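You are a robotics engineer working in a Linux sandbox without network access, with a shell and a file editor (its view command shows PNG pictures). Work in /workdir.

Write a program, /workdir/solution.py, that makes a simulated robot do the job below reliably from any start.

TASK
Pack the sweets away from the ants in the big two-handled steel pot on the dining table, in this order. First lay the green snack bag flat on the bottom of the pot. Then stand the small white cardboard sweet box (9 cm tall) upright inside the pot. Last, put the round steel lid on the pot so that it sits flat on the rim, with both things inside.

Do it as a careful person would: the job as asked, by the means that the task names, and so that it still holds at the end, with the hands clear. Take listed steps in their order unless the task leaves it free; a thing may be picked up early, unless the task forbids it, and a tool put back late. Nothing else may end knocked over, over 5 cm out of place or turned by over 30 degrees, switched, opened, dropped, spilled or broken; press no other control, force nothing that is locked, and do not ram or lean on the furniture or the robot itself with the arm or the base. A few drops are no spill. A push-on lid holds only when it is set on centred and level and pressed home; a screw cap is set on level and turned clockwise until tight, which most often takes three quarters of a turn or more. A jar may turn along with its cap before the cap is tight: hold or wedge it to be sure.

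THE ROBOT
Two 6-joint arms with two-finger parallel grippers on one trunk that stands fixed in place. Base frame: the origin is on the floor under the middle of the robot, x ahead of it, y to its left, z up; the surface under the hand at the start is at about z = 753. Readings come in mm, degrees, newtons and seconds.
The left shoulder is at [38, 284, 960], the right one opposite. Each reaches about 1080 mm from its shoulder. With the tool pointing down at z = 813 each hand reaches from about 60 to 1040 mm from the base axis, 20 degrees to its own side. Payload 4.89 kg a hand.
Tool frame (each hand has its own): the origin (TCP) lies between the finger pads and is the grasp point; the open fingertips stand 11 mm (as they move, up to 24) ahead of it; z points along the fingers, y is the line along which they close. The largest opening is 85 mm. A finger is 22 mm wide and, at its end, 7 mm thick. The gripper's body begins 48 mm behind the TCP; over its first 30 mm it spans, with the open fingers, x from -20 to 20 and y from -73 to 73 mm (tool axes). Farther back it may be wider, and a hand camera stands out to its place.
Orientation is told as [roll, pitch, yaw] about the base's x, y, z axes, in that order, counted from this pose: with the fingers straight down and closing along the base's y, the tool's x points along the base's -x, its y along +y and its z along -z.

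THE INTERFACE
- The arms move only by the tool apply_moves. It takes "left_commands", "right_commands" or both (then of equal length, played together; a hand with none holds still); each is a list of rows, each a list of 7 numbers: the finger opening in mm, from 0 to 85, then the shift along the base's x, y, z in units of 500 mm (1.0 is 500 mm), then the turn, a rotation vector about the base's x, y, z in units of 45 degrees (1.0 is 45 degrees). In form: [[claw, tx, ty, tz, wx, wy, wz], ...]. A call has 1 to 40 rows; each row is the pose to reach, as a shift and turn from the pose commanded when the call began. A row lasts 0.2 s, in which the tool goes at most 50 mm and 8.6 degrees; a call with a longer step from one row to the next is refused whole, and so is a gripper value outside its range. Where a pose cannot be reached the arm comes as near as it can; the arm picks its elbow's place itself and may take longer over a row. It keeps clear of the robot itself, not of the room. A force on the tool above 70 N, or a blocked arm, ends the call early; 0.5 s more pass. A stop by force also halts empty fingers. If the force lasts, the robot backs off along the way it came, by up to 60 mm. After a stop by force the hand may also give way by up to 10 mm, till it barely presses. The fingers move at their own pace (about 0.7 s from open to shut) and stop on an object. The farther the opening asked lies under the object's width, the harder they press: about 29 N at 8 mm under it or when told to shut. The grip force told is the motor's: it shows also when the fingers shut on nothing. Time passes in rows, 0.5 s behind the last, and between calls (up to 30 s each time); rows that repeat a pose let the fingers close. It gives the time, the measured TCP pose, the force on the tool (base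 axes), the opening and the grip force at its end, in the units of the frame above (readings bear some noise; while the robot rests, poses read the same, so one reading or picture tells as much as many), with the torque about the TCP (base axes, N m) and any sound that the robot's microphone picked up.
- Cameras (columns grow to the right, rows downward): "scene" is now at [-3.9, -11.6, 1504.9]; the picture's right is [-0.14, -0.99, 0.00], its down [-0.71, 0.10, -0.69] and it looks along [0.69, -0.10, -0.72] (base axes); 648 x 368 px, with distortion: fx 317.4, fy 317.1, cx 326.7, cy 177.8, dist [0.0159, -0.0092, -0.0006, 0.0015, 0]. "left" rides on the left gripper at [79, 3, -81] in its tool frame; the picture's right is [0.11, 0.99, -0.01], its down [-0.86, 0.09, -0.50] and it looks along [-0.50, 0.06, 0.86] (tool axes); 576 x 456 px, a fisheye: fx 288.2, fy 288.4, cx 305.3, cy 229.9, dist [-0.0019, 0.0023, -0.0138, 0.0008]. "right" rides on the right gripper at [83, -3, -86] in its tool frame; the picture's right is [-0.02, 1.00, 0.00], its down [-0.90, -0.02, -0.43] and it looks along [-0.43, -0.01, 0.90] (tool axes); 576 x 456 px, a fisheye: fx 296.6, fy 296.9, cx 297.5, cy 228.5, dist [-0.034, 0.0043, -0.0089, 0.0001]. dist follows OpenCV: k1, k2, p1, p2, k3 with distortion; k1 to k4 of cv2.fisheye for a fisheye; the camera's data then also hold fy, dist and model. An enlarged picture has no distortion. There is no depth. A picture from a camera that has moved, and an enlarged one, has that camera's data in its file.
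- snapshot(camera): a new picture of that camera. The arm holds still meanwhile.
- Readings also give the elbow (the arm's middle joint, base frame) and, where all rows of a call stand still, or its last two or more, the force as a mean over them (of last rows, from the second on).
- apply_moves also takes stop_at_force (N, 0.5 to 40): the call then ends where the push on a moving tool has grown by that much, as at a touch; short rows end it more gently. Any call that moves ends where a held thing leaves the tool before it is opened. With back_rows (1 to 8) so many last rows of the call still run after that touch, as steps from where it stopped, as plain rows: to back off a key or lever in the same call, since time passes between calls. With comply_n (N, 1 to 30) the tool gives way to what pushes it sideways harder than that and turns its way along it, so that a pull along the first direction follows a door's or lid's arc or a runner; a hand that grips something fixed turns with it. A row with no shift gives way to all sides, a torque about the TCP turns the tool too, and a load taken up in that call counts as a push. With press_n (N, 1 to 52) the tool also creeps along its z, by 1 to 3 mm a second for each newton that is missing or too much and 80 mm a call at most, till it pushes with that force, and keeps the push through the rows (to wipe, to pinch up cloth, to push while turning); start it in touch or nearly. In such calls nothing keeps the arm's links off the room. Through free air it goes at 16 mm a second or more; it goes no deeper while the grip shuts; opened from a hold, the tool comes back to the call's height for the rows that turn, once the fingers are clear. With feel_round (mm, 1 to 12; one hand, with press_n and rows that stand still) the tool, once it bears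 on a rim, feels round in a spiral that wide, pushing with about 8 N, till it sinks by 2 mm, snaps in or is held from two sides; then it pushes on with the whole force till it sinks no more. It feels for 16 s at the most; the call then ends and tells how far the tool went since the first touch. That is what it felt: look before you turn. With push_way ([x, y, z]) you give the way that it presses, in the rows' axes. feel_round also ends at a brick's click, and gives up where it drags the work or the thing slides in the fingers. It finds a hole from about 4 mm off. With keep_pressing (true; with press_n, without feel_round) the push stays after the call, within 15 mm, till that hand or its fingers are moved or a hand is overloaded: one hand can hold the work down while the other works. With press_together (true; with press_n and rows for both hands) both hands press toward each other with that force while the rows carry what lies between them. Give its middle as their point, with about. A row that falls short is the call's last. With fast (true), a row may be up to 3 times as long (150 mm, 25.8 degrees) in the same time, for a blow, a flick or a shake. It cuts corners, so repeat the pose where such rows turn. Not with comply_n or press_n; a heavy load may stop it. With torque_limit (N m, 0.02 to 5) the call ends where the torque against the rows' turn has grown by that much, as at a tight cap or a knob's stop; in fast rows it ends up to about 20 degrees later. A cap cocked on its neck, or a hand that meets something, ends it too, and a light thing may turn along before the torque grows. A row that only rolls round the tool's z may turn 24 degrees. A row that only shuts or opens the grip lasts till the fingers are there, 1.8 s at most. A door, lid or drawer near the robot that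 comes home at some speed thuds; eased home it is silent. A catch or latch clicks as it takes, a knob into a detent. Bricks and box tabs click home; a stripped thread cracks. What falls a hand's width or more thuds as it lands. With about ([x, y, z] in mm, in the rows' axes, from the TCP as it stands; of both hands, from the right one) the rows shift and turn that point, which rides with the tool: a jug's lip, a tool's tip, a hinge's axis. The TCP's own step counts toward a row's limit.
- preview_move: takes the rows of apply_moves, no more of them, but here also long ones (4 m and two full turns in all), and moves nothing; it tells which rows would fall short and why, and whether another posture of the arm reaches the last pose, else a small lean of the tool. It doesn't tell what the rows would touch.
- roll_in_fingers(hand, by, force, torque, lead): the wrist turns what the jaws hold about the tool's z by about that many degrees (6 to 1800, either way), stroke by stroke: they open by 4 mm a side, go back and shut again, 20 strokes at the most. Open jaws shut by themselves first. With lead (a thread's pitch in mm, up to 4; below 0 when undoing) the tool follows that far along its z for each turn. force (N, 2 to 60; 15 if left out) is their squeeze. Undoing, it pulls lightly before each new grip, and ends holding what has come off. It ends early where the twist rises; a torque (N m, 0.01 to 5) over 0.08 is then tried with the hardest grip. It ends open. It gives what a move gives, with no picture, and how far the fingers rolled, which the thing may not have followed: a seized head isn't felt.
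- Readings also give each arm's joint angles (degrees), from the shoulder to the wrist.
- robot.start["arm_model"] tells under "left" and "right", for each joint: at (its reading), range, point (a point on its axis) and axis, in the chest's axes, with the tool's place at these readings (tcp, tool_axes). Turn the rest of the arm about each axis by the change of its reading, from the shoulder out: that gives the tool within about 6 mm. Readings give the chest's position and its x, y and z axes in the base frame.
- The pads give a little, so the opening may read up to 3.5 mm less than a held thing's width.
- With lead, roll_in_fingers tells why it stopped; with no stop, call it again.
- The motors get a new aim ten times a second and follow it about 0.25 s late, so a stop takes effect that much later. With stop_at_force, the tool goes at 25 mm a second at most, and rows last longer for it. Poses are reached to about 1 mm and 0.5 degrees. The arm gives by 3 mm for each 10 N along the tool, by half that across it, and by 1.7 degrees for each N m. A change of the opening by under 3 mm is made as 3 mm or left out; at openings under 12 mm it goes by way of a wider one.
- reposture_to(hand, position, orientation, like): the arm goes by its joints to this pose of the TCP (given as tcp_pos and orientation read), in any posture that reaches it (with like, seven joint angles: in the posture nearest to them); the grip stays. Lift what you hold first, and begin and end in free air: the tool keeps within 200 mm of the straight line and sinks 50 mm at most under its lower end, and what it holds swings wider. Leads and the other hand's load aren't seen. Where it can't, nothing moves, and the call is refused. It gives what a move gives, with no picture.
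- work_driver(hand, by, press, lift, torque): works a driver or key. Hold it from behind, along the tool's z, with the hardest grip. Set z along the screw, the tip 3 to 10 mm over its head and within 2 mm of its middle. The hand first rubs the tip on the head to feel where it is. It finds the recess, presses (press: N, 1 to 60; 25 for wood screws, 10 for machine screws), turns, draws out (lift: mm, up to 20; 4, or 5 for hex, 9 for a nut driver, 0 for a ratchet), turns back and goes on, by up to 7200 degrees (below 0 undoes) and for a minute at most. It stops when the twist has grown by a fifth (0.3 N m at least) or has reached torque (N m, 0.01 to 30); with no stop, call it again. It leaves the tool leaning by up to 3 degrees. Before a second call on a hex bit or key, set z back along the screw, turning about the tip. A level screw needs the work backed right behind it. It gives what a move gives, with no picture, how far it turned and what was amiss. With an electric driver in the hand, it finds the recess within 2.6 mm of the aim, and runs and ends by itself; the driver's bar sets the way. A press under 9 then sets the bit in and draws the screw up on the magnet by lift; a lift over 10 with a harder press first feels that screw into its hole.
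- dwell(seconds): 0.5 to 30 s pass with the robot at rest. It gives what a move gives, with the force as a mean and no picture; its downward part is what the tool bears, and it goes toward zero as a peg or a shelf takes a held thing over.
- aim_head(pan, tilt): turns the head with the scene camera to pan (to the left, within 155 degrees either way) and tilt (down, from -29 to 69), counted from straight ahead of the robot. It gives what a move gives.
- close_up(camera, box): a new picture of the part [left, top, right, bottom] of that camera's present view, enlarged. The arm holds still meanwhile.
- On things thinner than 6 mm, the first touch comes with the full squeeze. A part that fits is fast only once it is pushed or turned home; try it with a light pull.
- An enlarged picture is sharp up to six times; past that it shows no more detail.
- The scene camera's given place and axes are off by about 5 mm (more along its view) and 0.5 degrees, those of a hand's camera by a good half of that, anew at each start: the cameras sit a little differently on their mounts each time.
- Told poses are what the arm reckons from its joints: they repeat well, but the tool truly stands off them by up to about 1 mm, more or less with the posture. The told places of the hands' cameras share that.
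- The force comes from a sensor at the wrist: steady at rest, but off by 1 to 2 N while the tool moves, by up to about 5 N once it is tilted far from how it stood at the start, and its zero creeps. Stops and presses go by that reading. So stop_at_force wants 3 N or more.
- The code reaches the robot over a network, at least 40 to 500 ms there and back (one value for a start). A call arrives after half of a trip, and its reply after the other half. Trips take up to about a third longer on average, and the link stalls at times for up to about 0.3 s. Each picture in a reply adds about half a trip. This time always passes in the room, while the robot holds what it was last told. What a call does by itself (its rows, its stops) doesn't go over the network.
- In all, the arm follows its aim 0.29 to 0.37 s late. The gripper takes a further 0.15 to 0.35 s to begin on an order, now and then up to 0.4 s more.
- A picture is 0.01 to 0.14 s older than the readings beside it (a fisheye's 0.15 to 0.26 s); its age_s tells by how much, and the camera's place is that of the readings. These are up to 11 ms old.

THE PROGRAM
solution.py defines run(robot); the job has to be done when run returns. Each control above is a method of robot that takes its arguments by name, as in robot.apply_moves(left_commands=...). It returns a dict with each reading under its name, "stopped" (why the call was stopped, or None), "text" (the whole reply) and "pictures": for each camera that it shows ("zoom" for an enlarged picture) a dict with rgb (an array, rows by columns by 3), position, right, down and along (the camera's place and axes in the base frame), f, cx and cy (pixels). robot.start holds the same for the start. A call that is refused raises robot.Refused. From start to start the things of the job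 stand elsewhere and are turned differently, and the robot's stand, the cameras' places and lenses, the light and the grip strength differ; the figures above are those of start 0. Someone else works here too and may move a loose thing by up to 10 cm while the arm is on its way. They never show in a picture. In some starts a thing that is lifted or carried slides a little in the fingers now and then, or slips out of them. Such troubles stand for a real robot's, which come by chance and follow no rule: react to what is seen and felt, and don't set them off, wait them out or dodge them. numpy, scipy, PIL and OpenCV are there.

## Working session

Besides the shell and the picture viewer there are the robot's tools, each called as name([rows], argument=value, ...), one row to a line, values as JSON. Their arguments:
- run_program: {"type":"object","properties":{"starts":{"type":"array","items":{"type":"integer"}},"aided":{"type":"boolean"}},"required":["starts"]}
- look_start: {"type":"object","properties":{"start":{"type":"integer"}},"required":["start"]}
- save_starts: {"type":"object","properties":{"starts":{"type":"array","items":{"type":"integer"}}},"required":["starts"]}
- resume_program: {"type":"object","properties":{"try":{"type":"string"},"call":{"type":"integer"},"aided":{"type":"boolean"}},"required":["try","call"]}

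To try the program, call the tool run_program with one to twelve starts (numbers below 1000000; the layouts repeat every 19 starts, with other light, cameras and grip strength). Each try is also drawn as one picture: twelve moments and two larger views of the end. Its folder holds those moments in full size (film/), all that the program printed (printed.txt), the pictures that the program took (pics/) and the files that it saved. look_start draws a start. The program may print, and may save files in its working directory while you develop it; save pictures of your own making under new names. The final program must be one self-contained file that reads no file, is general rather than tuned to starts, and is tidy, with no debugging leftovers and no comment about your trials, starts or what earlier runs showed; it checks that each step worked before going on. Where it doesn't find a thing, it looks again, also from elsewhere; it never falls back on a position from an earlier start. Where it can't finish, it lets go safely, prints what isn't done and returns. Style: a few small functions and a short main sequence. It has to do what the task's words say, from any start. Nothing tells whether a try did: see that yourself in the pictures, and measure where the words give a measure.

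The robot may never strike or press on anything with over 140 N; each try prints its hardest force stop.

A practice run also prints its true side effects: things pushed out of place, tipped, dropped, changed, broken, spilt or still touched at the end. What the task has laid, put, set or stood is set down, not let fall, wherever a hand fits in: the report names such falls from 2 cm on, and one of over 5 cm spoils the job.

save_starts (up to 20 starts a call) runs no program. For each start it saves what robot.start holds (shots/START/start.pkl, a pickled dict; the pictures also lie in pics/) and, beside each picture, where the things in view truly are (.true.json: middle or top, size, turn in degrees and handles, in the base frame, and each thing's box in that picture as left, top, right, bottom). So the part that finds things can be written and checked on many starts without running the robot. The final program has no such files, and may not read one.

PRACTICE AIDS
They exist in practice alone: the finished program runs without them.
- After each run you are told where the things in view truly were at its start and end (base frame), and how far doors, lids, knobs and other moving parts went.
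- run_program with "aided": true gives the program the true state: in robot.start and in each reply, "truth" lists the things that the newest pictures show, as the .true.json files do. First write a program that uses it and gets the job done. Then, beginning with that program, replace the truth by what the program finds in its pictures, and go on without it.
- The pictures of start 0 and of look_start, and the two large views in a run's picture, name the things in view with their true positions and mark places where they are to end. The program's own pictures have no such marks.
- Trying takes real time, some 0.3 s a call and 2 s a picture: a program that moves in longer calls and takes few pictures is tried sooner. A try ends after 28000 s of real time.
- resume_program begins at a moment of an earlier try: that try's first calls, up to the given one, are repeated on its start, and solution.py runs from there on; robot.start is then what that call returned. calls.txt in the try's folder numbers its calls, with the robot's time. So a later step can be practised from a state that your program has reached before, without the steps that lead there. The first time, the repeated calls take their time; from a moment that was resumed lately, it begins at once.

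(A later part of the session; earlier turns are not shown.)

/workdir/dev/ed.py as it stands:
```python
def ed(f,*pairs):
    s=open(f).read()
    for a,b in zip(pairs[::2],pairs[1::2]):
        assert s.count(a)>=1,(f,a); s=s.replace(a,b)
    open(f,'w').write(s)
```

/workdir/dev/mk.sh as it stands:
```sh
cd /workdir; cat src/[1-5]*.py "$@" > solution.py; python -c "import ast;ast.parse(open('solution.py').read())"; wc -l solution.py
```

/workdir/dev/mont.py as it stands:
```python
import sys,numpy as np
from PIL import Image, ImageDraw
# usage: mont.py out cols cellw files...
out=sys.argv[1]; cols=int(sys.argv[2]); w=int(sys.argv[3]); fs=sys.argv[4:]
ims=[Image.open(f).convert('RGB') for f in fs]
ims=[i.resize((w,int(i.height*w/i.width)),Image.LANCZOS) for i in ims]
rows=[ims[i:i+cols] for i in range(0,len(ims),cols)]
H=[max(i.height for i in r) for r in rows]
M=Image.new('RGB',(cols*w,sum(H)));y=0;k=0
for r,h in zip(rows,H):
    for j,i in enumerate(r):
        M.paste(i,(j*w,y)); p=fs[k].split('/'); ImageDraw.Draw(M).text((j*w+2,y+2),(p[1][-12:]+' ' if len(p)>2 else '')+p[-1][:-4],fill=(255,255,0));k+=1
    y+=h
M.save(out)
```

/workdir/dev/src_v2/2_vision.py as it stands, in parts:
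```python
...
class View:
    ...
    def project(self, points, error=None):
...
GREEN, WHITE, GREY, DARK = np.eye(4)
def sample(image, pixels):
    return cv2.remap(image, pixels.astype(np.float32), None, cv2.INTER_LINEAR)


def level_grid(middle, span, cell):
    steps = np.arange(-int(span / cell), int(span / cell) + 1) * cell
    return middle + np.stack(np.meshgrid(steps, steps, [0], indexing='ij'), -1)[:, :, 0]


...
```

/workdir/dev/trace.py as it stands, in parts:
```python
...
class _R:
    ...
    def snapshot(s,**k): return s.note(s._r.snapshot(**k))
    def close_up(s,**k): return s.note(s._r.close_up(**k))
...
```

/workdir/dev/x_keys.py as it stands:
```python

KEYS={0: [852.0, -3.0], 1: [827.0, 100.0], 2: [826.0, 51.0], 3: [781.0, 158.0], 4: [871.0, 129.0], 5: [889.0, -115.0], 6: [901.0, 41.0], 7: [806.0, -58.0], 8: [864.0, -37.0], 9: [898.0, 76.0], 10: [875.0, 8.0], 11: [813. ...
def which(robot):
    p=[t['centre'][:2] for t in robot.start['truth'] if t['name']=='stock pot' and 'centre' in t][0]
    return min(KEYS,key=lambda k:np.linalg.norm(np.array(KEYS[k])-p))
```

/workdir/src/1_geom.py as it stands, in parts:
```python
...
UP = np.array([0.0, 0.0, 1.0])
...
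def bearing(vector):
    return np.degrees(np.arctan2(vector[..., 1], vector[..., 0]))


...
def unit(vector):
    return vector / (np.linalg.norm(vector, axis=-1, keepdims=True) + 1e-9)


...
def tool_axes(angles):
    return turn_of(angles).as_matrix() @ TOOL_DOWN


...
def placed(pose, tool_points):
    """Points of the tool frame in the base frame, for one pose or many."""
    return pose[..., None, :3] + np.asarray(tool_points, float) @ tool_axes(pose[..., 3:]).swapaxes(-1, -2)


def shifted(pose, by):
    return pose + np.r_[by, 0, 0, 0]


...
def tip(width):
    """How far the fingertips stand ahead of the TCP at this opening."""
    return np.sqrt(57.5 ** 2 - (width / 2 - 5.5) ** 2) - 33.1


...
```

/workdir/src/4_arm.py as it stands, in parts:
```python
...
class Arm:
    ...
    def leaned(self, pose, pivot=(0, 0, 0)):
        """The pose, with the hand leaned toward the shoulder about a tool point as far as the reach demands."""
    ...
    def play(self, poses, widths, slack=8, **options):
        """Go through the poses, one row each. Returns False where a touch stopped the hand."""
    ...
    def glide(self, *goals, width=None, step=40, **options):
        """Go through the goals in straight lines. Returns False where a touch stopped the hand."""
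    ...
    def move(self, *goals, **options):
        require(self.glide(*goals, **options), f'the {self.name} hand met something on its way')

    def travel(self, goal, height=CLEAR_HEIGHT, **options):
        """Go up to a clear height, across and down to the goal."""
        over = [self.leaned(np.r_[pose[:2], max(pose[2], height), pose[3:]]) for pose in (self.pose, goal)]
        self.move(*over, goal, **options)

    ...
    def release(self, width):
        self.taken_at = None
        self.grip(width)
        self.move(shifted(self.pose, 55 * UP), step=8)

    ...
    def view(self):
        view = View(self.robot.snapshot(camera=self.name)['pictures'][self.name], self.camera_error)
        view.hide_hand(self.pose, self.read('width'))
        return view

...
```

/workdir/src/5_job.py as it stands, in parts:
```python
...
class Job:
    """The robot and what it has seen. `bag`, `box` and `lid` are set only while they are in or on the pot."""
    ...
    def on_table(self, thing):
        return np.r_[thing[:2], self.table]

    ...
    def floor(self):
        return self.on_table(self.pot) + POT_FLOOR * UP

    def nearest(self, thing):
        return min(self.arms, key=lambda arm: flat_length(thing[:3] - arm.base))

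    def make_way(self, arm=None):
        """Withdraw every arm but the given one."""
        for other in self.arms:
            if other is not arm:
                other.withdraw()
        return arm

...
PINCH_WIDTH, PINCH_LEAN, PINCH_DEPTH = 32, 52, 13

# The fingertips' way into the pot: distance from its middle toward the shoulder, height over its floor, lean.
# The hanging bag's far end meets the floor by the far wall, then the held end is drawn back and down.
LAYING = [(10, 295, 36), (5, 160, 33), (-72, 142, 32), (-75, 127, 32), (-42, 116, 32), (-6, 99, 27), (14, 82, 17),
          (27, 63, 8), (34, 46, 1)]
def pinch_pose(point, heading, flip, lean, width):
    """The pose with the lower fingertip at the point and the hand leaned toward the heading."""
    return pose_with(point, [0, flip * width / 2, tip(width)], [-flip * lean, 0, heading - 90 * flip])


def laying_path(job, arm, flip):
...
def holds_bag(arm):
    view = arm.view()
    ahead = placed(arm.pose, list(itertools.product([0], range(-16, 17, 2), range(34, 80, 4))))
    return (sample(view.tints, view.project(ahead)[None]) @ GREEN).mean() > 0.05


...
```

View /workdir/dev/v.png

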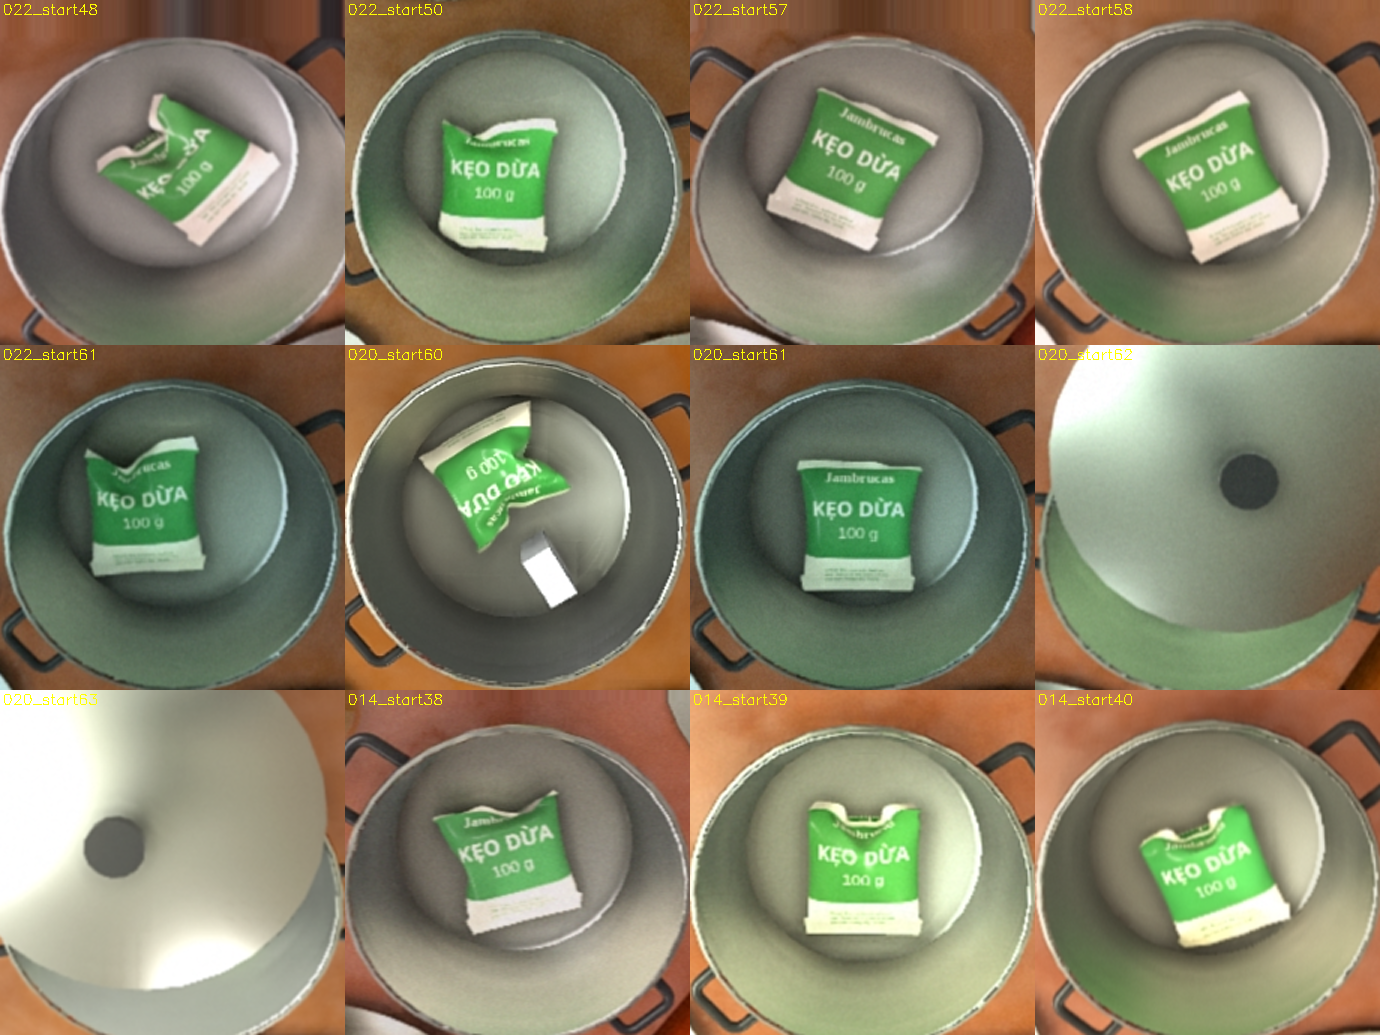

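```bash
cd /workdir && python - <<'E'
import sys; sys.path.insert(0,'dev')
from ed import ed
ed('src/5_job.py','''    ahead = placed(arm.pose, list(itertools.product([0], range(-16, 17, 2), range(34, 80, 4))))
    return (sample(view.tints, view.project(ahead)[None]) @ GREEN).mean() > 0.05''','''    ahead = placed(arm.pose, level_grid(np.array([10, 0, 65]), 50, 2))
    return (sample(view.tints, view.project(ahead)) @ GREEN > 0.9).mean() > 0.015''','toward the shoulder, height','toward the robot, height')
E
cat > dev/x_lay.py <<'E'

def run(robot):
    np.set_printoptions(precision=0,suppress=True,linewidth=200,legacy='1.25')
    lean,depth,z0,z1,slow,lift,path,lstep=VARS[VAR[which(robot)]]; LAYING[:]=PATHS[path]
    T={}; n=[0]; out=open('out.txt','w',buffering=1); print(VAR[which(robot)],end=' ',file=out)
    def note(r): T.update({t['name']:t for t in r['truth'] if 'centre' in t}); return r
    def snap(box=(130,40,470,380)):
        r=note(robot.close_up(camera=arm.name,box=list(box))); cv2.imwrite('c%d.png'%n[0],r['pictures']['zoom']['rgb'][...,::-1]); n[0]+=1
        B=T['coconut candy bag']; C=np.array(B['corners']); t=placed(arm.pose,[[0,0,tip(0)]])[0]
        print('%d'%np.linalg.norm(B['centre']-t),end=' ',file=out)
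    note(robot.start); job=Job(robot); job.make_way(); note(robot.snapshot(camera='scene'))
    p=T['stock pot']; job.table=p['foot_top_z'][0]; job.pot=np.r_[p['centre'][:2],job.table+150,118]
    C=np.array(T['coconut candy bag']['corners']); order=np.argsort(-C[:,1]); m=C[order[:2]].mean(0); outward=unit((m-C.mean(0))*[1,1,0]); seal=job.on_table(m); flip=1
    arm=job.nearest(job.pot)
    def pose(distance, height, width=PINCH_WIDTH,lean=lean): return pinch_pose(seal + distance * outward + height * UP, bearing(outward), flip, lean, width)
    arm.travel(pose(6, 25), width=PINCH_WIDTH); h=5.7
    arm.move(pose(6, h+z0),pose(-depth, h+z0), step=4)
    widths=[w for w in (26,20,14,8) for _ in range(slow)]+[0]*4
    arm.play(np.array([pose(-depth, h+z0 + (z1-z0) * (1 - w / PINCH_WIDTH), w) for w in widths]), widths); snap()
    if lift: arm.move(pose(-20, 70, 0), pose(-45, 130, 0, 33), step=12)
    else: arm.move(shifted(arm.pose, 110 * UP - 30 * outward), step=12)
    snap()
    over, lowered, *laying = laying_path(job, arm, flip)
    arm.travel(over, over[2], step=30); snap()
    arm.move(lowered, laying[0], step=15); snap()
    for part in (laying[1:3],laying[3:5],laying[5:]): arm.glide(*part, step=lstep); snap()
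    arm.release(PINCH_WIDTH)
    arm.travel(arm.leaned(np.r_[job.pot[:2],job.pot[2]+110,0,0,bearing(job.floor-arm.base)]),width=85); snap((190,50,420,260))
    B=T['coconut candy bag']; print('=> top %d'%(B['top_z']-job.floor[2]),np.array(B['corners'])[:,2]-job.floor[2],file=out)
E
cat > dev/x_var.py <<'E'

PATHS=dict(cur=list(LAYING))
VARS=dict(A=(52,13,0.8,10,2,1,'cur',5),B=(52,13,0.8,10,2,0,'cur',5))
VAR={k:'AB'[k%2] for k in range(19)}
E
sh dev/mk.sh dev/x_keys.py dev/x_var.py dev/x_lay.py
```

```text
954 solution.py
```

run_program(starts=[38,39,41,42,45,46,48,49,50,53], aided=true)

```text
start 38: the program ran to its end; ended at 55 s after 23 calls; force stops 0; side effects: none; picture: runs/023_start38/film.png
truly, at the start (base frame, mm): coconut candy bag middle [526.0, -121.0, 767.0]; sweet box middle [564.0, -243.0, 798.0], turned -96.0 degrees; pot lid middle [572.0, 138.0, 774.0], turned 72.0 degrees; stock pot middle [852.0, -3.0, 828.0], turned 73.0 degrees; vitamin tub middle [742.0, -351.0, 931.0], turned 133.0 degrees; tea box middle [492.0, -390.0, 795.0], turned 57.0 degrees; milk powder tin middle [746.0, -354.0, 831.0], turned 132.0 degrees; small glass middle [483.0, -463.0, 796.0], turned 76.0 degrees
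truly, at the end (base frame, mm): coconut candy bag middle [865.0, -15.0, 775.0]; stock pot top [852.0, -3.0, 758.0], turned 73.0 degrees; sweet box middle [564.0, -243.0, 798.0], turned -96.0 degrees; pot lid middle [572.0, 138.0, 774.0], turned 72.0 degrees; stock pot middle [852.0, -3.0, 828.0], turned 73.0 degrees; tea glass middle [793.0, -218.0, 808.0], turned 101.0 degrees; vitamin tub middle [742.0, -351.0, 931.0], turned 133.0 degrees; milk powder tin middle [746.0, -354.0, 831.0], turned 132.0 degrees; china spoon middle [1042.0, -253.0, 759.0], turned -29.0 degrees; rice tub middle [1225.0, 23.0, 801.0], turned 99.0 degrees

start 39: the program ran to its end; ended at 48 s after 23 calls; force stops 0; side effects: none; picture: runs/023_start39/film.png
truly, at the start (base frame, mm): coconut candy bag middle [521.0, -56.0, 770.0]; sweet box middle [508.0, -229.0, 798.0], turned 106.0 degrees; pot lid middle [558.0, 191.0, 778.0], turned 83.0 degrees; stock pot middle [827.0, 100.0, 831.0], turned 105.0 degrees; vitamin tub middle [672.0, -245.0, 933.0], turned 105.0 degrees; milk powder tin middle [673.0, -250.0, 835.0], turned 105.0 degrees; tea glass middle [760.0, -123.0, 811.0], turned 82.0 degrees; tea box middle [507.0, -334.0, 796.0], turned 103.0 degrees
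truly, at the end (base frame, mm): coconut candy bag middle [792.0, 123.0, 787.0]; stock pot top [827.0, 100.0, 761.0], turned 105.0 degrees; sweet box middle [508.0, -229.0, 798.0], turned 106.0 degrees; pot lid middle [558.0, 191.0, 778.0], turned 83.0 degrees; stock pot middle [827.0, 100.0, 831.0], turned 105.0 degrees; tea glass middle [760.0, -123.0, 811.0], turned 82.0 degrees; vitamin tub middle [672.0, -245.0, 933.0], turned 105.0 degrees; milk powder tin middle [673.0, -250.0, 835.0], turned 105.0 degrees; tea box middle [507.0, -334.0, 796.0], turned 103.0 degrees; small glass middle [565.0, -402.0, 799.0], turned 53.0 degrees; omelette plate middle [927.0, -245.0, 769.0], turned 95.0 degrees; rice tub middle [1202.0, 157.0, 806.0], turned 104.0 degrees

start 41: the program ran to its end; ended at 54 s after 23 calls; force stops 0; side effects: none; picture: runs/023_start41/film.png
truly, at the start (base frame, mm): coconut candy bag middle [479.0, -9.0, 770.0]; sweet box middle [458.0, -116.0, 799.0], turned 163.0 degrees; pot lid middle [507.0, 264.0, 778.0], turned 95.0 degrees; stock pot middle [781.0, 158.0, 831.0], turned 99.0 degrees; vitamin tub middle [638.0, -179.0, 928.0], turned 145.0 degrees; milk powder tin middle [642.0, -182.0, 833.0], turned 144.0 degrees; tea box middle [471.0, -284.0, 796.0], turned 112.0 degrees; small glass middle [477.0, -353.0, 799.0], turned 83.0 degrees; tea glass middle [739.0, -69.0, 811.0], turned 82.0 degrees
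truly, at the end (base frame, mm): coconut candy bag middle [800.0, 159.0, 775.0]; stock pot top [781.0, 158.0, 761.0], turned 99.0 degrees; sweet box middle [458.0, -116.0, 799.0], turned 163.0 degrees; pot lid middle [507.0, 264.0, 778.0], turned 95.0 degrees; stock pot middle [781.0, 158.0, 831.0], turned 99.0 degrees; tea glass middle [739.0, -69.0, 811.0], turned 82.0 degrees; vitamin tub middle [638.0, -179.0, 928.0], turned 145.0 degrees; milk powder tin middle [642.0, -182.0, 833.0], turned 144.0 degrees; small glass middle [477.0, -353.0, 799.0], turned 83.0 degrees; rice tub middle [1157.0, 216.0, 809.0], turned 105.0 degrees; tea box middle [471.0, -284.0, 796.0], turned 112.0 degrees; omelette plate middle [889.0, -191.0, 769.0], turned 96.0 degrees

start 42: the program ran to its end; ended at 51 s after 23 calls; force stops 0; side effects: none; picture: runs/023_start42/film.png
truly, at the start (base frame, mm): coconut candy bag middle [577.0, -40.0, 757.0]; sweet box middle [564.0, -182.0, 785.0], turned 115.0 degrees; pot lid middle [587.0, 220.0, 765.0], turned 94.0 degrees; stock pot middle [871.0, 129.0, 818.0], turned 104.0 degrees; vitamin tub middle [722.0, -255.0, 918.0], turned 85.0 degrees; milk powder tin middle [722.0, -260.0, 820.0], turned 85.0 degrees; tea box middle [570.0, -316.0, 783.0], turned 104.0 degrees; small glass middle [578.0, -384.0, 786.0], turned 84.0 degrees; tea glass middle [873.0, -109.0, 798.0], turned 108.0 degrees
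truly, at the end (base frame, mm): coconut candy bag middle [889.0, 140.0, 764.0]; stock pot top [871.0, 129.0, 748.0], turned 104.0 degrees; sweet box middle [564.0, -182.0, 785.0], turned 115.0 degrees; pot lid middle [587.0, 220.0, 765.0], turned 94.0 degrees; stock pot middle [871.0, 129.0, 818.0], turned 104.0 degrees; tea glass middle [873.0, -109.0, 798.0], turned 108.0 degrees; vitamin tub middle [722.0, -255.0, 918.0], turned 85.0 degrees; rice tub middle [1252.0, 192.0, 796.0], turned 106.0 degrees; omelette plate middle [988.0, -218.0, 757.0], turned 97.0 degrees; small glass middle [578.0, -384.0, 786.0], turned 84.0 degrees

start 45: the program ran to its end; ended at 48 s after 23 calls; force stops 0; side effects: none; picture: runs/023_start45/film.png
truly, at the start (base frame, mm): coconut candy bag middle [484.0, -205.0, 770.0]; sweet box middle [460.0, -342.0, 800.0], turned -74.0 degrees; pot lid middle [531.0, 47.0, 778.0], turned 79.0 degrees; stock pot middle [806.0, -58.0, 831.0], turned 98.0 degrees; vitamin tub middle [594.0, -426.0, 936.0], turned 138.0 degrees; milk powder tin middle [598.0, -429.0, 836.0], turned 138.0 degrees; tea box middle [450.0, -483.0, 798.0], turned 94.0 degrees; tea glass middle [761.0, -313.0, 811.0], turned 125.0 degrees; small glass middle [476.0, -548.0, 799.0], turned 107.0 degrees
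truly, at the end (base frame, mm): coconut candy bag middle [822.0, -58.0, 776.0]; stock pot top [806.0, -58.0, 761.0], turned 98.0 degrees; sweet box middle [460.0, -342.0, 800.0], turned -74.0 degrees; pot lid middle [531.0, 47.0, 778.0], turned 79.0 degrees; stock pot middle [806.0, -58.0, 831.0], turned 98.0 degrees; tea glass middle [761.0, -313.0, 811.0], turned 125.0 degrees; rice tub middle [1176.0, -29.0, 805.0], turned 101.0 degrees; vitamin tub middle [594.0, -426.0, 936.0], turned 138.0 degrees; omelette plate middle [879.0, -416.0, 770.0], turned 92.0 degrees

start 46: the program ran to its end; ended at 48 s after 23 calls; force stops 0; side effects: none; picture: runs/023_start46/film.png
truly, at the start (base frame, mm): coconut candy bag middle [550.0, -181.0, 757.0]; sweet box middle [522.0, -331.0, 787.0], turned -94.0 degrees; pot lid middle [580.0, 76.0, 764.0], turned 78.0 degrees; stock pot middle [864.0, -37.0, 818.0], turned 110.0 degrees; vitamin tub middle [724.0, -416.0, 926.0], turned 138.0 degrees; tea box middle [527.0, -451.0, 784.0], turned 98.0 degrees; milk powder tin middle [728.0, -419.0, 825.0], turned 138.0 degrees; tea glass middle [768.0, -282.0, 798.0], turned 107.0 degrees; small glass middle [530.0, -525.0, 786.0], turned 80.0 degrees
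truly, at the end (base frame, mm): coconut candy bag middle [885.0, -38.0, 762.0]; stock pot top [864.0, -37.0, 748.0], turned 110.0 degrees; sweet box middle [522.0, -331.0, 787.0], turned -94.0 degrees; pot lid middle [580.0, 76.0, 764.0], turned 78.0 degrees; stock pot middle [864.0, -37.0, 818.0], turned 110.0 degrees; tea glass middle [768.0, -282.0, 798.0], turned 107.0 degrees; vitamin tub middle [724.0, -416.0, 926.0], turned 138.0 degrees; rice tub middle [1238.0, 8.0, 793.0], turned 102.0 degrees; omelette plate middle [949.0, -384.0, 756.0], turned 93.0 degrees; milk powder tin middle [728.0, -419.0, 825.0], turned 138.0 degrees

start 48: the program ran to its end; ended at 48 s after 23 calls; force stops 0; side effects: none; picture: runs/023_start48/film.png
truly, at the start (base frame, mm): coconut candy bag middle [573.0, -169.0, 755.0]; sweet box middle [686.0, -242.0, 783.0], turned -155.0 degrees; pot lid middle [605.0, 99.0, 763.0], turned 107.0 degrees; stock pot middle [875.0, 8.0, 816.0], turned 103.0 degrees; vitamin tub middle [817.0, -376.0, 916.0], turned 137.0 degrees; tea box middle [569.0, -447.0, 781.0], turned 106.0 degrees; tea glass middle [796.0, -231.0, 796.0], turned 138.0 degrees
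truly, at the end (base frame, mm): coconut candy bag middle [889.0, -2.0, 761.0]; stock pot top [875.0, 8.0, 746.0], turned 103.0 degrees; sweet box middle [686.0, -242.0, 783.0], turned -155.0 degrees; pot lid middle [605.0, 99.0, 763.0], turned 107.0 degrees; stock pot middle [875.0, 8.0, 816.0], turned 103.0 degrees; tea glass middle [796.0, -231.0, 796.0], turned 138.0 degrees; vitamin tub middle [817.0, -376.0, 916.0], turned 137.0 degrees; tea box middle [569.0, -447.0, 781.0], turned 106.0 degrees; milk powder tin middle [820.0, -379.0, 819.0], turned 137.0 degrees; rice tub middle [1246.0, 69.0, 792.0], turned 107.0 degrees; small glass middle [595.0, -513.0, 784.0], turned 94.0 degrees; omelette plate middle [986.0, -343.0, 755.0], turned 98.0 degrees

start 49: the program ran to its end; ended at 45 s after 23 calls; force stops 0; side effects: none; picture: runs/023_start49/film.png
truly, at the start (base frame, mm): coconut candy bag middle [483.0, -240.0, 770.0]; sweet box middle [519.0, -444.0, 801.0], turned 101.0 degrees; pot lid middle [552.0, 5.0, 777.0], turned 90.0 degrees; stock pot middle [813.0, -151.0, 831.0], turned 94.0 degrees; vitamin tub middle [654.0, -500.0, 932.0], turned 41.0 degrees; milk powder tin middle [650.0, -503.0, 834.0], turned 40.0 degrees; tea box middle [415.0, -511.0, 798.0], turned 87.0 degrees
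truly, at the end (base frame, mm): coconut candy bag middle [828.0, -157.0, 775.0]; stock pot top [813.0, -151.0, 761.0], turned 94.0 degrees; sweet box middle [519.0, -444.0, 801.0], turned 101.0 degrees; pot lid middle [552.0, 5.0, 777.0], turned 90.0 degrees; stock pot middle [813.0, -151.0, 831.0], turned 94.0 degrees; tea glass middle [752.0, -364.0, 811.0], turned 68.0 degrees; vitamin tub middle [654.0, -500.0, 932.0], turned 41.0 degrees; milk powder tin middle [650.0, -503.0, 834.0], turned 40.0 degrees; omelette plate middle [848.0, -500.0, 770.0], turned 85.0 degrees; rice tub middle [1192.0, -155.0, 805.0], turned 94.0 degrees

start 50: the program ran to its end; ended at 54 s after 23 calls; force stops 0; side effects: none; picture: runs/023_start50/film.png
truly, at the start (base frame, mm): coconut candy bag middle [502.0, -108.0, 757.0]; sweet box middle [528.0, -318.0, 785.0], turned 65.0 degrees; pot lid middle [526.0, 144.0, 764.0], turned 96.0 degrees; stock pot middle [800.0, 57.0, 818.0], turned 77.0 degrees; vitamin tub middle [658.0, -333.0, 919.0], turned 73.0 degrees; milk powder tin middle [656.0, -338.0, 821.0], turned 72.0 degrees; tea glass middle [773.0, -177.0, 798.0], turned 98.0 degrees; tea box middle [488.0, -388.0, 782.0], turned 98.0 degrees; small glass middle [542.0, -442.0, 785.0], turned 33.0 degrees; omelette plate middle [898.0, -277.0, 757.0], turned 91.0 degrees
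truly, at the end (base frame, mm): coconut candy bag middle [809.0, 50.0, 762.0]; stock pot top [800.0, 57.0, 748.0], turned 77.0 degrees; sweet box middle [528.0, -318.0, 785.0], turned 65.0 degrees; pot lid middle [526.0, 144.0, 764.0], turned 96.0 degrees; stock pot middle [800.0, 57.0, 818.0], turned 77.0 degrees; tea glass middle [773.0, -177.0, 798.0], turned 98.0 degrees; vitamin tub middle [658.0, -333.0, 919.0], turned 73.0 degrees; tea box middle [488.0, -388.0, 782.0], turned 98.0 degrees; small glass middle [542.0, -442.0, 785.0], turned 33.0 degrees; omelette plate middle [898.0, -277.0, 757.0], turned 91.0 degrees; rice tub middle [1181.0, 113.0, 791.0], turned 105.0 degrees

start 53: the program ran to its end; ended at 53 s after 23 calls; force stops 0; side effects: none; picture: runs/023_start53/film.png
truly, at the start (base frame, mm): coconut candy bag middle [554.0, -130.0, 759.0]; sweet box middle [569.0, -303.0, 789.0], turned -141.0 degrees; pot lid middle [592.0, 121.0, 767.0], turned 86.0 degrees; stock pot middle [850.0, 25.0, 820.0], turned 100.0 degrees; vitamin tub middle [710.0, -345.0, 922.0], turned 62.0 degrees; milk powder tin middle [708.0, -350.0, 824.0], turned 62.0 degrees; tea box middle [542.0, -405.0, 787.0], turned 109.0 degrees; small glass middle [574.0, -473.0, 788.0], turned 80.0 degrees; tea glass middle [825.0, -220.0, 800.0], turned 90.0 degrees
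truly, at the end (base frame, mm): coconut candy bag middle [867.0, 24.0, 764.0]; stock pot top [850.0, 25.0, 750.0], turned 100.0 degrees; sweet box middle [569.0, -303.0, 789.0], turned -141.0 degrees; pot lid middle [592.0, 121.0, 767.0], turned 86.0 degrees; stock pot middle [850.0, 25.0, 820.0], turned 100.0 degrees; tea glass middle [825.0, -220.0, 800.0], turned 90.0 degrees; vitamin tub middle [710.0, -345.0, 922.0], turned 62.0 degrees; tea box middle [542.0, -405.0, 787.0], turned 109.0 degrees; small glass middle [574.0, -473.0, 788.0], turned 80.0 degrees; milk powder tin middle [708.0, -350.0, 824.0], turned 62.0 degrees; omelette plate middle [960.0, -320.0, 757.0], turned 95.0 degrees; rice tub middle [1236.0, 82.0, 794.0], turned 104.0 degrees
```

```bash
cd /workdir && grep "" runs/023*/out.txt; python dev/mont.py dev/v.png 8 220 $(for s in 38 39 41 42 45 46; do ls runs/023_start$s/c?.png; done)
```

```text
runs/023_start38/out.txt:A 57 49 49 47 47 39 34 215 => top 45 [35.  2. 20. 17.]
runs/023_start39/out.txt:B 58 56 55 56 54 44 34 208 => top 60 [25. 32. 30.  6.]
runs/023_start41/out.txt:B 55 56 54 55 55 55 55 218 => top 28 [17. 22. 17. 17.]
runs/023_start42/out.txt:A 56 55 56 56 56 54 51 216 => top 34 [21. 27. 19. 13.]
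runs/023_start45/out.txt:B 54 54 54 55 55 55 55 216 => top 28 [27. 21. 22. 25.]
runs/023_start46/out.txt:A 60 58 59 57 57 56 56 217 => top 28 [23. 17. 24. 17.]
runs/023_start48/out.txt:A 54 53 52 53 53 52 52 216 => top 30 [21. 17. 15. 22.]
runs/023_start49/out.txt:B 54 55 56 57 56 56 56 217 => top 27 [24. 16. 23. 15.]
runs/023_start50/out.txt:A 55 54 54 54 53 54 54 217 => top 28 [19. 16. 16. 18.]
runs/023_start53/out.txt:B 54 55 56 55 55 54 53 217 => top 28 [18. 17. 17. 18.]
```

View /workdir/dev/v.png

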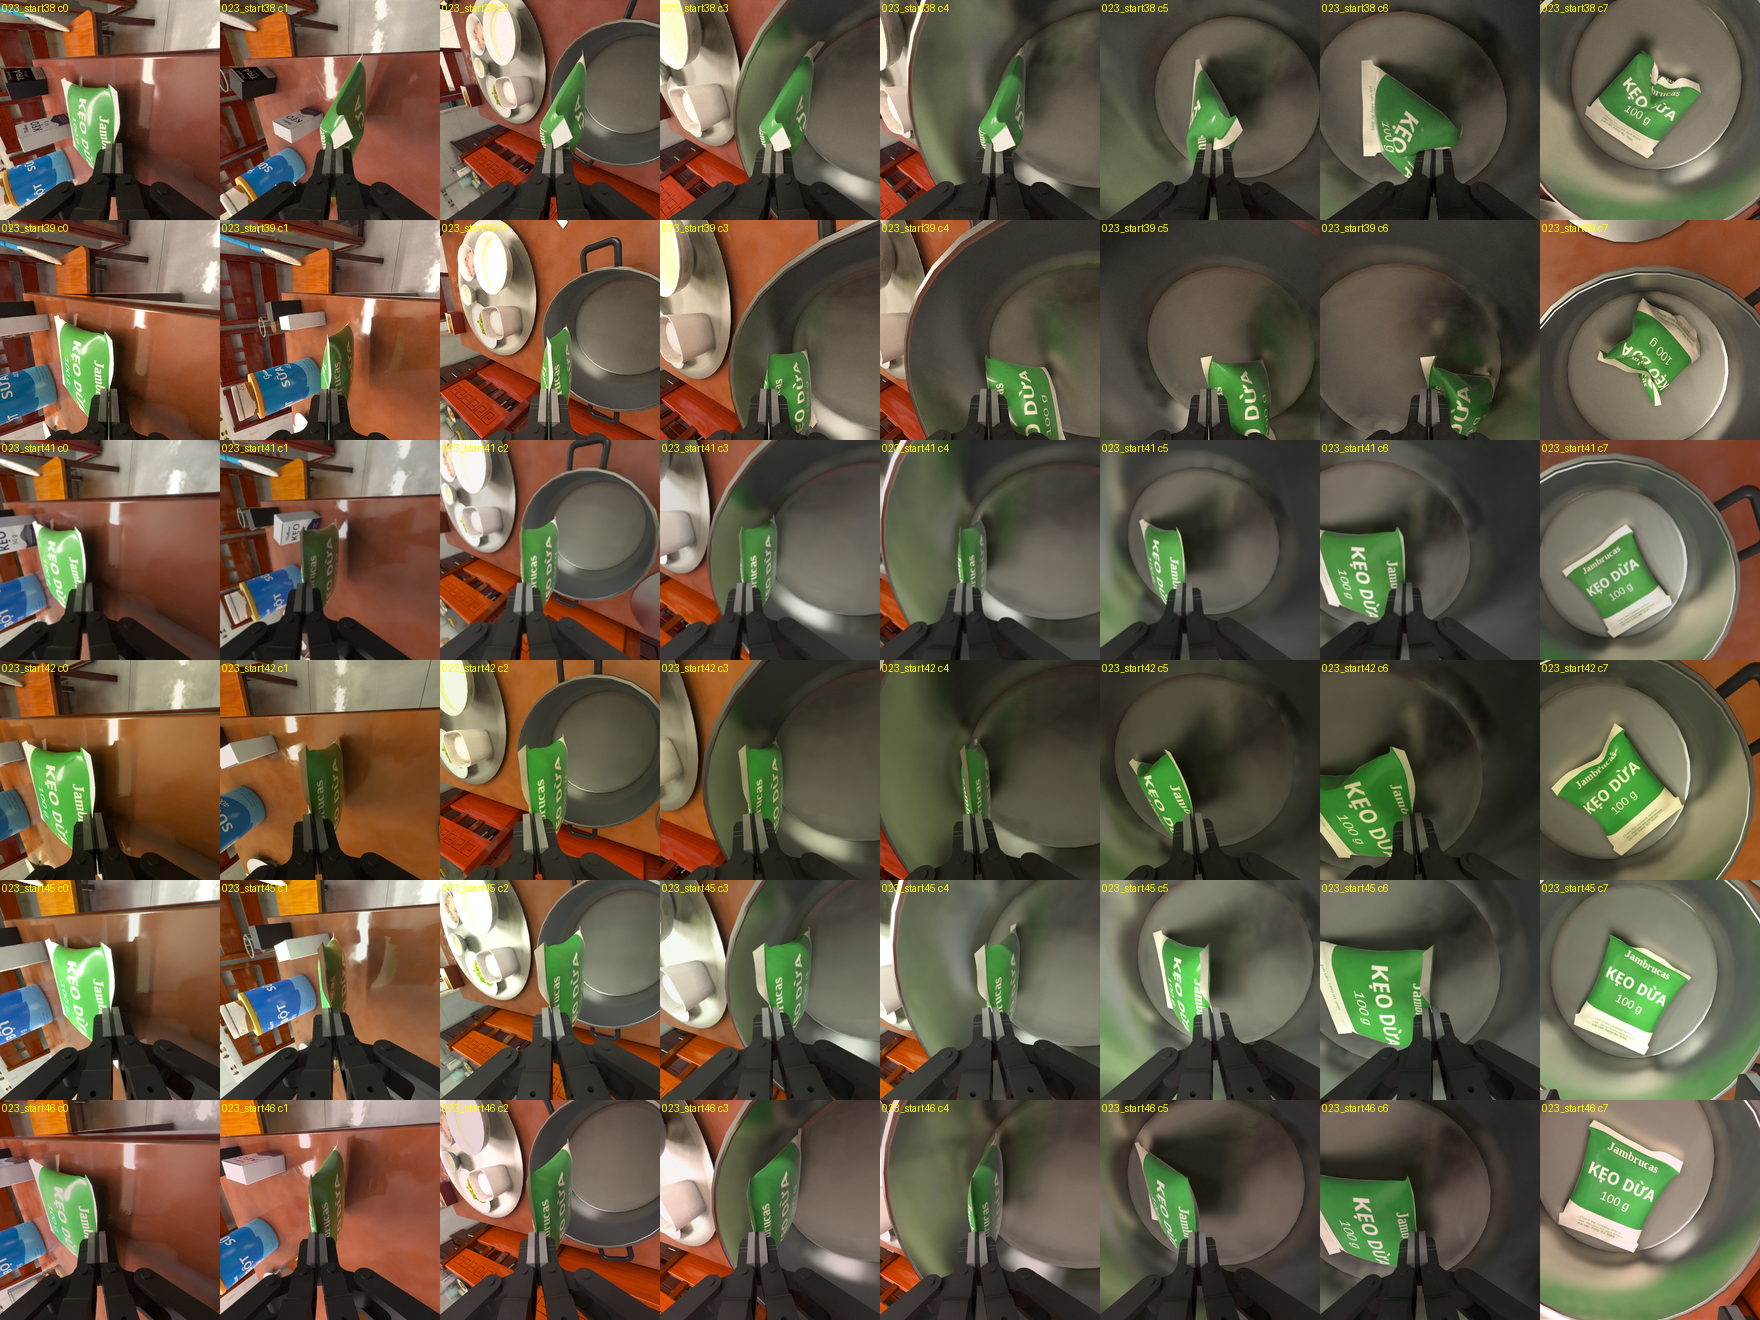

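```bash
cd /workdir && head -5 dev/x_pinch.py | cut -c1-250; cat > dev/x_swivel.py <<'E'

def run(robot):
    np.set_printoptions(precision=0,suppress=True,linewidth=200,legacy='1.25')
    T={}; n=[0]; out=open('out.txt','w',buffering=1)
    def note(r): T.update({t['name']:t for t in r['truth'] if 'centre' in t}); return r
    def snap(box=(130,40,470,380)):
        r=note(robot.close_up(camera=arm.name,box=list(box))); cv2.imwrite('c%02d.png'%n[0],r['pictures']['zoom']['rgb'][...,::-1]); n[0]+=1
        B=T['coconut candy bag']; t=placed(arm.pose,[[0,0,tip(0)]])[0]; C=np.array(B['corners']); A=tool_axes(arm.pose[3:])
        d=np.linalg.norm(B['centre']-t); C=C[np.argsort(np.linalg.norm(C-t,axis=1))]
        print('(%d %d)'%(L/2-d,np.degrees(np.arcsin(unit(C[2:].mean(0)-C[:2].mean(0))@A[:,0]))),end=' ',file=out)
    note(robot.start); job=Job(robot); job.make_way()
    k0=which(robot)
    for i in range(N):
        name=list(VARS)[(k0+i)%len(VARS)]; lean,depth,d1,z0,z1,slow,W,side=VARS[name]
        note(robot.snapshot(camera='scene'))
        p=T['stock pot']; job.table=p['foot_top_z'][0]; B=T['coconut candy bag']
        C=np.array(B['corners']); order=np.argsort(-C[:,1]); m=C[order[:2]].mean(0); outward=unit((m-C.mean(0))*[1,1,0]); seal=job.on_table(m)+side*np.cross(outward,UP); flip=1
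        if i==0: L=2*np.linalg.norm(m-C.mean(0)); arm=job.nearest(seal); print('L %d'%L,file=out); home=(seal,outward)
        else:
            short=L-2*np.linalg.norm(m-C.mean(0)); print('=> top %d short %d'%(B['top_z']-job.table,short),file=out)
            if B['top_z']-job.table>31 or short>5: break
        print(name,end=' ',file=out)
        def pose(distance, height, width=W,lean=lean): return pinch_pose(seal + distance * outward + height * UP, bearing(outward), flip, lean, width)
        arm.travel(pose(6, 25), width=W); h=5.7
        arm.move(pose(6, h+z0),pose(-depth, h+z0), step=4)
        widths=[w for w in range(W-6,7,-6) for _ in range(slow)]+[0]*4
        arm.play(np.array([pose(-depth-d1*(1-w/W), h+z0 + (z1-z0) * (1 - w / W), w) for w in widths]), widths); snap()
        arm.move(pose(-20, 70, 0), pose(-45, 130, 0, 33), step=12); snap()
        seal,outward=home
        arm.move(pose(-45,260,0,33),pose(60,260,0,33)+[0,0,0,0,0,30],pose(-45,260,0,33),step=25)
        arm.move(pose(-120,142,0,33),step=10); snap()
        arm.move(pose(-122,127,0,33),pose(-85,116,0,36),pose(-45,90,0,45),pose(-20,55,0,50),pose(-10,25,0,52),step=8)
        arm.move(pose(-10,25,W),pose(-10,25,W),pose(-10,25,W),pose(-10,25,W),width=W); arm.move(pose(20,40),step=8)
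        job.make_way()
E
cat > dev/x_var.py <<'E'

N=8
VARS=dict(d13=(52,13,0,0.8,10,2,32,0),d18=(52,18,0,0.8,10,2,32,0),d23=(52,23,0,0.8,10,2,32,0))
E
sh dev/mk.sh dev/x_keys.py dev/x_var.py dev/x_swivel.py
```

```text
OLD=[(5, 295, 38), (5, 145, 38), (-50, 138, 38), (-50, 119, 36), (-25, 106, 33), (-3, 88, 24), (13, 69, 14), (29, 42, 2)]
NEW=[(5, 295, 38), (5, 155, 38), (-70, 146, 30), (-68, 130, 30), (-40, 120, 35), (-12, 103, 30), (10, 81, 20), (24, 60, 8), (31, 46, 1)]
#        lean depth z0 z1 slow path
VARS=[(50, 12, 1, 10, 2, NEW),(50, 16, 0, 11, 2, NEW),(55, 15, 0, 10, 2, NEW),(45, 13, 1, 11, 2, NEW)]
958 solution.py
```

run_program(starts=[39,46,49,50,53,48], aided=true)

```text
start 39: the program ran to its end; ended at 79 s after 31 calls; force stops 0; side effects: none; picture: runs/024_start39/film.png
truly, at the start (base frame, mm): coconut candy bag middle [521.0, -56.0, 770.0]; sweet box middle [508.0, -229.0, 798.0], turned 106.0 degrees; pot lid middle [558.0, 191.0, 778.0], turned 83.0 degrees; stock pot middle [827.0, 100.0, 831.0], turned 105.0 degrees; vitamin tub middle [672.0, -245.0, 933.0], turned 105.0 degrees; milk powder tin middle [673.0, -250.0, 835.0], turned 105.0 degrees; tea glass middle [760.0, -123.0, 811.0], turned 82.0 degrees; tea box middle [507.0, -334.0, 796.0], turned 103.0 degrees
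truly, at the end (base frame, mm): coconut candy bag middle [497.0, -61.0, 771.0]; sweet box middle [508.0, -229.0, 798.0], turned 106.0 degrees; pot lid middle [558.0, 191.0, 778.0], turned 83.0 degrees; stock pot middle [827.0, 100.0, 831.0], turned 105.0 degrees; tea box middle [507.0, -334.0, 796.0], turned 103.0 degrees; small glass middle [565.0, -402.0, 799.0], turned 53.0 degrees; vitamin tub middle [672.0, -245.0, 933.0], turned 105.0 degrees

start 46: the program ran to its end; ended at 43 s after 17 calls; force stops 0; side effects: none; picture: runs/024_start46/film.png
truly, at the start (base frame, mm): coconut candy bag middle [550.0, -181.0, 757.0]; sweet box middle [522.0, -331.0, 787.0], turned -94.0 degrees; pot lid middle [580.0, 76.0, 764.0], turned 78.0 degrees; stock pot middle [864.0, -37.0, 818.0], turned 110.0 degrees; vitamin tub middle [724.0, -416.0, 926.0], turned 138.0 degrees; tea box middle [527.0, -451.0, 784.0], turned 98.0 degrees; milk powder tin middle [728.0, -419.0, 825.0], turned 138.0 degrees; tea glass middle [768.0, -282.0, 798.0], turned 107.0 degrees; small glass middle [530.0, -525.0, 786.0], turned 80.0 degrees
truly, at the end (base frame, mm): coconut candy bag middle [547.0, -173.0, 759.0]; sweet box middle [522.0, -331.0, 787.0], turned -94.0 degrees; pot lid middle [580.0, 76.0, 764.0], turned 78.0 degrees; stock pot middle [864.0, -37.0, 818.0], turned 110.0 degrees; vitamin tub middle [724.0, -416.0, 926.0], turned 138.0 degrees; tea box middle [527.0, -451.0, 784.0], turned 98.0 degrees; small glass middle [530.0, -525.0, 786.0], turned 80.0 degrees

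start 49: the program ran to its end; ended at 41 s after 17 calls; force stops 0; side effects: none; picture: runs/024_start49/film.png
truly, at the start (base frame, mm): coconut candy bag middle [483.0, -240.0, 770.0]; sweet box middle [519.0, -444.0, 801.0], turned 101.0 degrees; pot lid middle [552.0, 5.0, 777.0], turned 90.0 degrees; stock pot middle [813.0, -151.0, 831.0], turned 94.0 degrees; vitamin tub middle [654.0, -500.0, 932.0], turned 41.0 degrees; milk powder tin middle [650.0, -503.0, 834.0], turned 40.0 degrees; tea box middle [415.0, -511.0, 798.0], turned 87.0 degrees
truly, at the end (base frame, mm): coconut candy bag middle [486.0, -235.0, 772.0]; sweet box middle [519.0, -444.0, 801.0], turned 101.0 degrees; pot lid middle [552.0, 5.0, 777.0], turned 90.0 degrees; stock pot middle [813.0, -151.0, 831.0], turned 94.0 degrees; vitamin tub middle [654.0, -500.0, 932.0], turned 41.0 degrees; tea box middle [415.0, -511.0, 798.0], turned 87.0 degrees; small glass middle [413.0, -577.0, 798.0], turned 72.0 degrees; milk powder tin middle [650.0, -503.0, 834.0], turned 40.0 degrees

start 50: the program ran to its end; ended at 202 s after 73 calls; force stops 0; side effects: none; picture: runs/024_start50/film.png
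truly, at the start (base frame, mm): coconut candy bag middle [502.0, -108.0, 757.0]; sweet box middle [528.0, -318.0, 785.0], turned 65.0 degrees; pot lid middle [526.0, 144.0, 764.0], turned 96.0 degrees; stock pot middle [800.0, 57.0, 818.0], turned 77.0 degrees; vitamin tub middle [658.0, -333.0, 919.0], turned 73.0 degrees; milk powder tin middle [656.0, -338.0, 821.0], turned 72.0 degrees; tea glass middle [773.0, -177.0, 798.0], turned 98.0 degrees; tea box middle [488.0, -388.0, 782.0], turned 98.0 degrees; small glass middle [542.0, -442.0, 785.0], turned 33.0 degrees; omelette plate middle [898.0, -277.0, 757.0], turned 91.0 degrees
truly, at the end (base frame, mm): coconut candy bag middle [523.0, -113.0, 758.0]; sweet box middle [528.0, -318.0, 785.0], turned 65.0 degrees; pot lid middle [526.0, 144.0, 764.0], turned 96.0 degrees; stock pot middle [800.0, 57.0, 818.0], turned 77.0 degrees; vitamin tub middle [658.0, -333.0, 919.0], turned 73.0 degrees; tea box middle [488.0, -388.0, 782.0], turned 98.0 degrees; small glass middle [542.0, -442.0, 785.0], turned 33.0 degrees

start 53: the program ran to its end; ended at 46 s after 17 calls; force stops 0; side effects: none; picture: runs/024_start53/film.png
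truly, at the start (base frame, mm): coconut candy bag middle [554.0, -130.0, 759.0]; sweet box middle [569.0, -303.0, 789.0], turned -141.0 degrees; pot lid middle [592.0, 121.0, 767.0], turned 86.0 degrees; stock pot middle [850.0, 25.0, 820.0], turned 100.0 degrees; vitamin tub middle [710.0, -345.0, 922.0], turned 62.0 degrees; milk powder tin middle [708.0, -350.0, 824.0], turned 62.0 degrees; tea box middle [542.0, -405.0, 787.0], turned 109.0 degrees; small glass middle [574.0, -473.0, 788.0], turned 80.0 degrees; tea glass middle [825.0, -220.0, 800.0], turned 90.0 degrees
truly, at the end (base frame, mm): coconut candy bag middle [556.0, -119.0, 758.0]; sweet box middle [569.0, -303.0, 789.0], turned -141.0 degrees; pot lid middle [592.0, 121.0, 767.0], turned 86.0 degrees; stock pot middle [850.0, 25.0, 820.0], turned 100.0 degrees; vitamin tub middle [710.0, -345.0, 922.0], turned 62.0 degrees; tea box middle [542.0, -405.0, 787.0], turned 109.0 degrees; small glass middle [574.0, -473.0, 788.0], turned 80.0 degrees

start 48: the program ran to its end; ended at 41 s after 17 calls; force stops 0; side effects: none; picture: runs/024_start48/film.png
truly, at the start (base frame, mm): coconut candy bag middle [573.0, -169.0, 755.0]; sweet box middle [686.0, -242.0, 783.0], turned -155.0 degrees; pot lid middle [605.0, 99.0, 763.0], turned 107.0 degrees; stock pot middle [875.0, 8.0, 816.0], turned 103.0 degrees; vitamin tub middle [817.0, -376.0, 916.0], turned 137.0 degrees; tea box middle [569.0, -447.0, 781.0], turned 106.0 degrees; tea glass middle [796.0, -231.0, 796.0], turned 138.0 degrees
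truly, at the end (base frame, mm): coconut candy bag middle [581.0, -168.0, 755.0]; sweet box middle [686.0, -242.0, 783.0], turned -155.0 degrees; pot lid middle [605.0, 99.0, 763.0], turned 107.0 degrees; stock pot middle [875.0, 8.0, 816.0], turned 103.0 degrees; tea box middle [569.0, -447.0, 781.0], turned 106.0 degrees; small glass middle [595.0, -513.0, 784.0], turned 94.0 degrees
```

```bash
cd /workdir && tail -n 20 runs/024*/out.txt
```

```text
==> runs/024_start39/out.txt <==
L 135
d18 (16 -1) (16 -9) (16 -50) => top 28 short 2
d23 (17 4) (17 7) (16 4) => top 33 short 1

==> runs/024_start46/out.txt <==
L 135
d23 (20 0) (18 0) (27 0) => top 32 short 7

==> runs/024_start48/out.txt <==
L 135
d18 (12 -1) (12 0) (18 -4) => top 31 short 5

==> runs/024_start49/out.txt <==
L 135
d23 (19 0) (15 0) (19 -63) => top 38 short 1

==> runs/024_start50/out.txt <==
L 135
d13 (12 0) (13 0) (13 -1) => top 28 short 1
d18 (14 -3) (13 -2) (13 0) => top 28 short 1
d23 (12 5) (12 6) (12 7) => top 27 short 0
d13 (11 0) (16 10) (10 4) => top 27 short 3
d18 (12 0) (13 -2) (16 -4) => top 32 short 1

==> runs/024_start53/out.txt <==
L 135
d13 (11 0) (18 -10) (18 -1) => top 35 short 3
```

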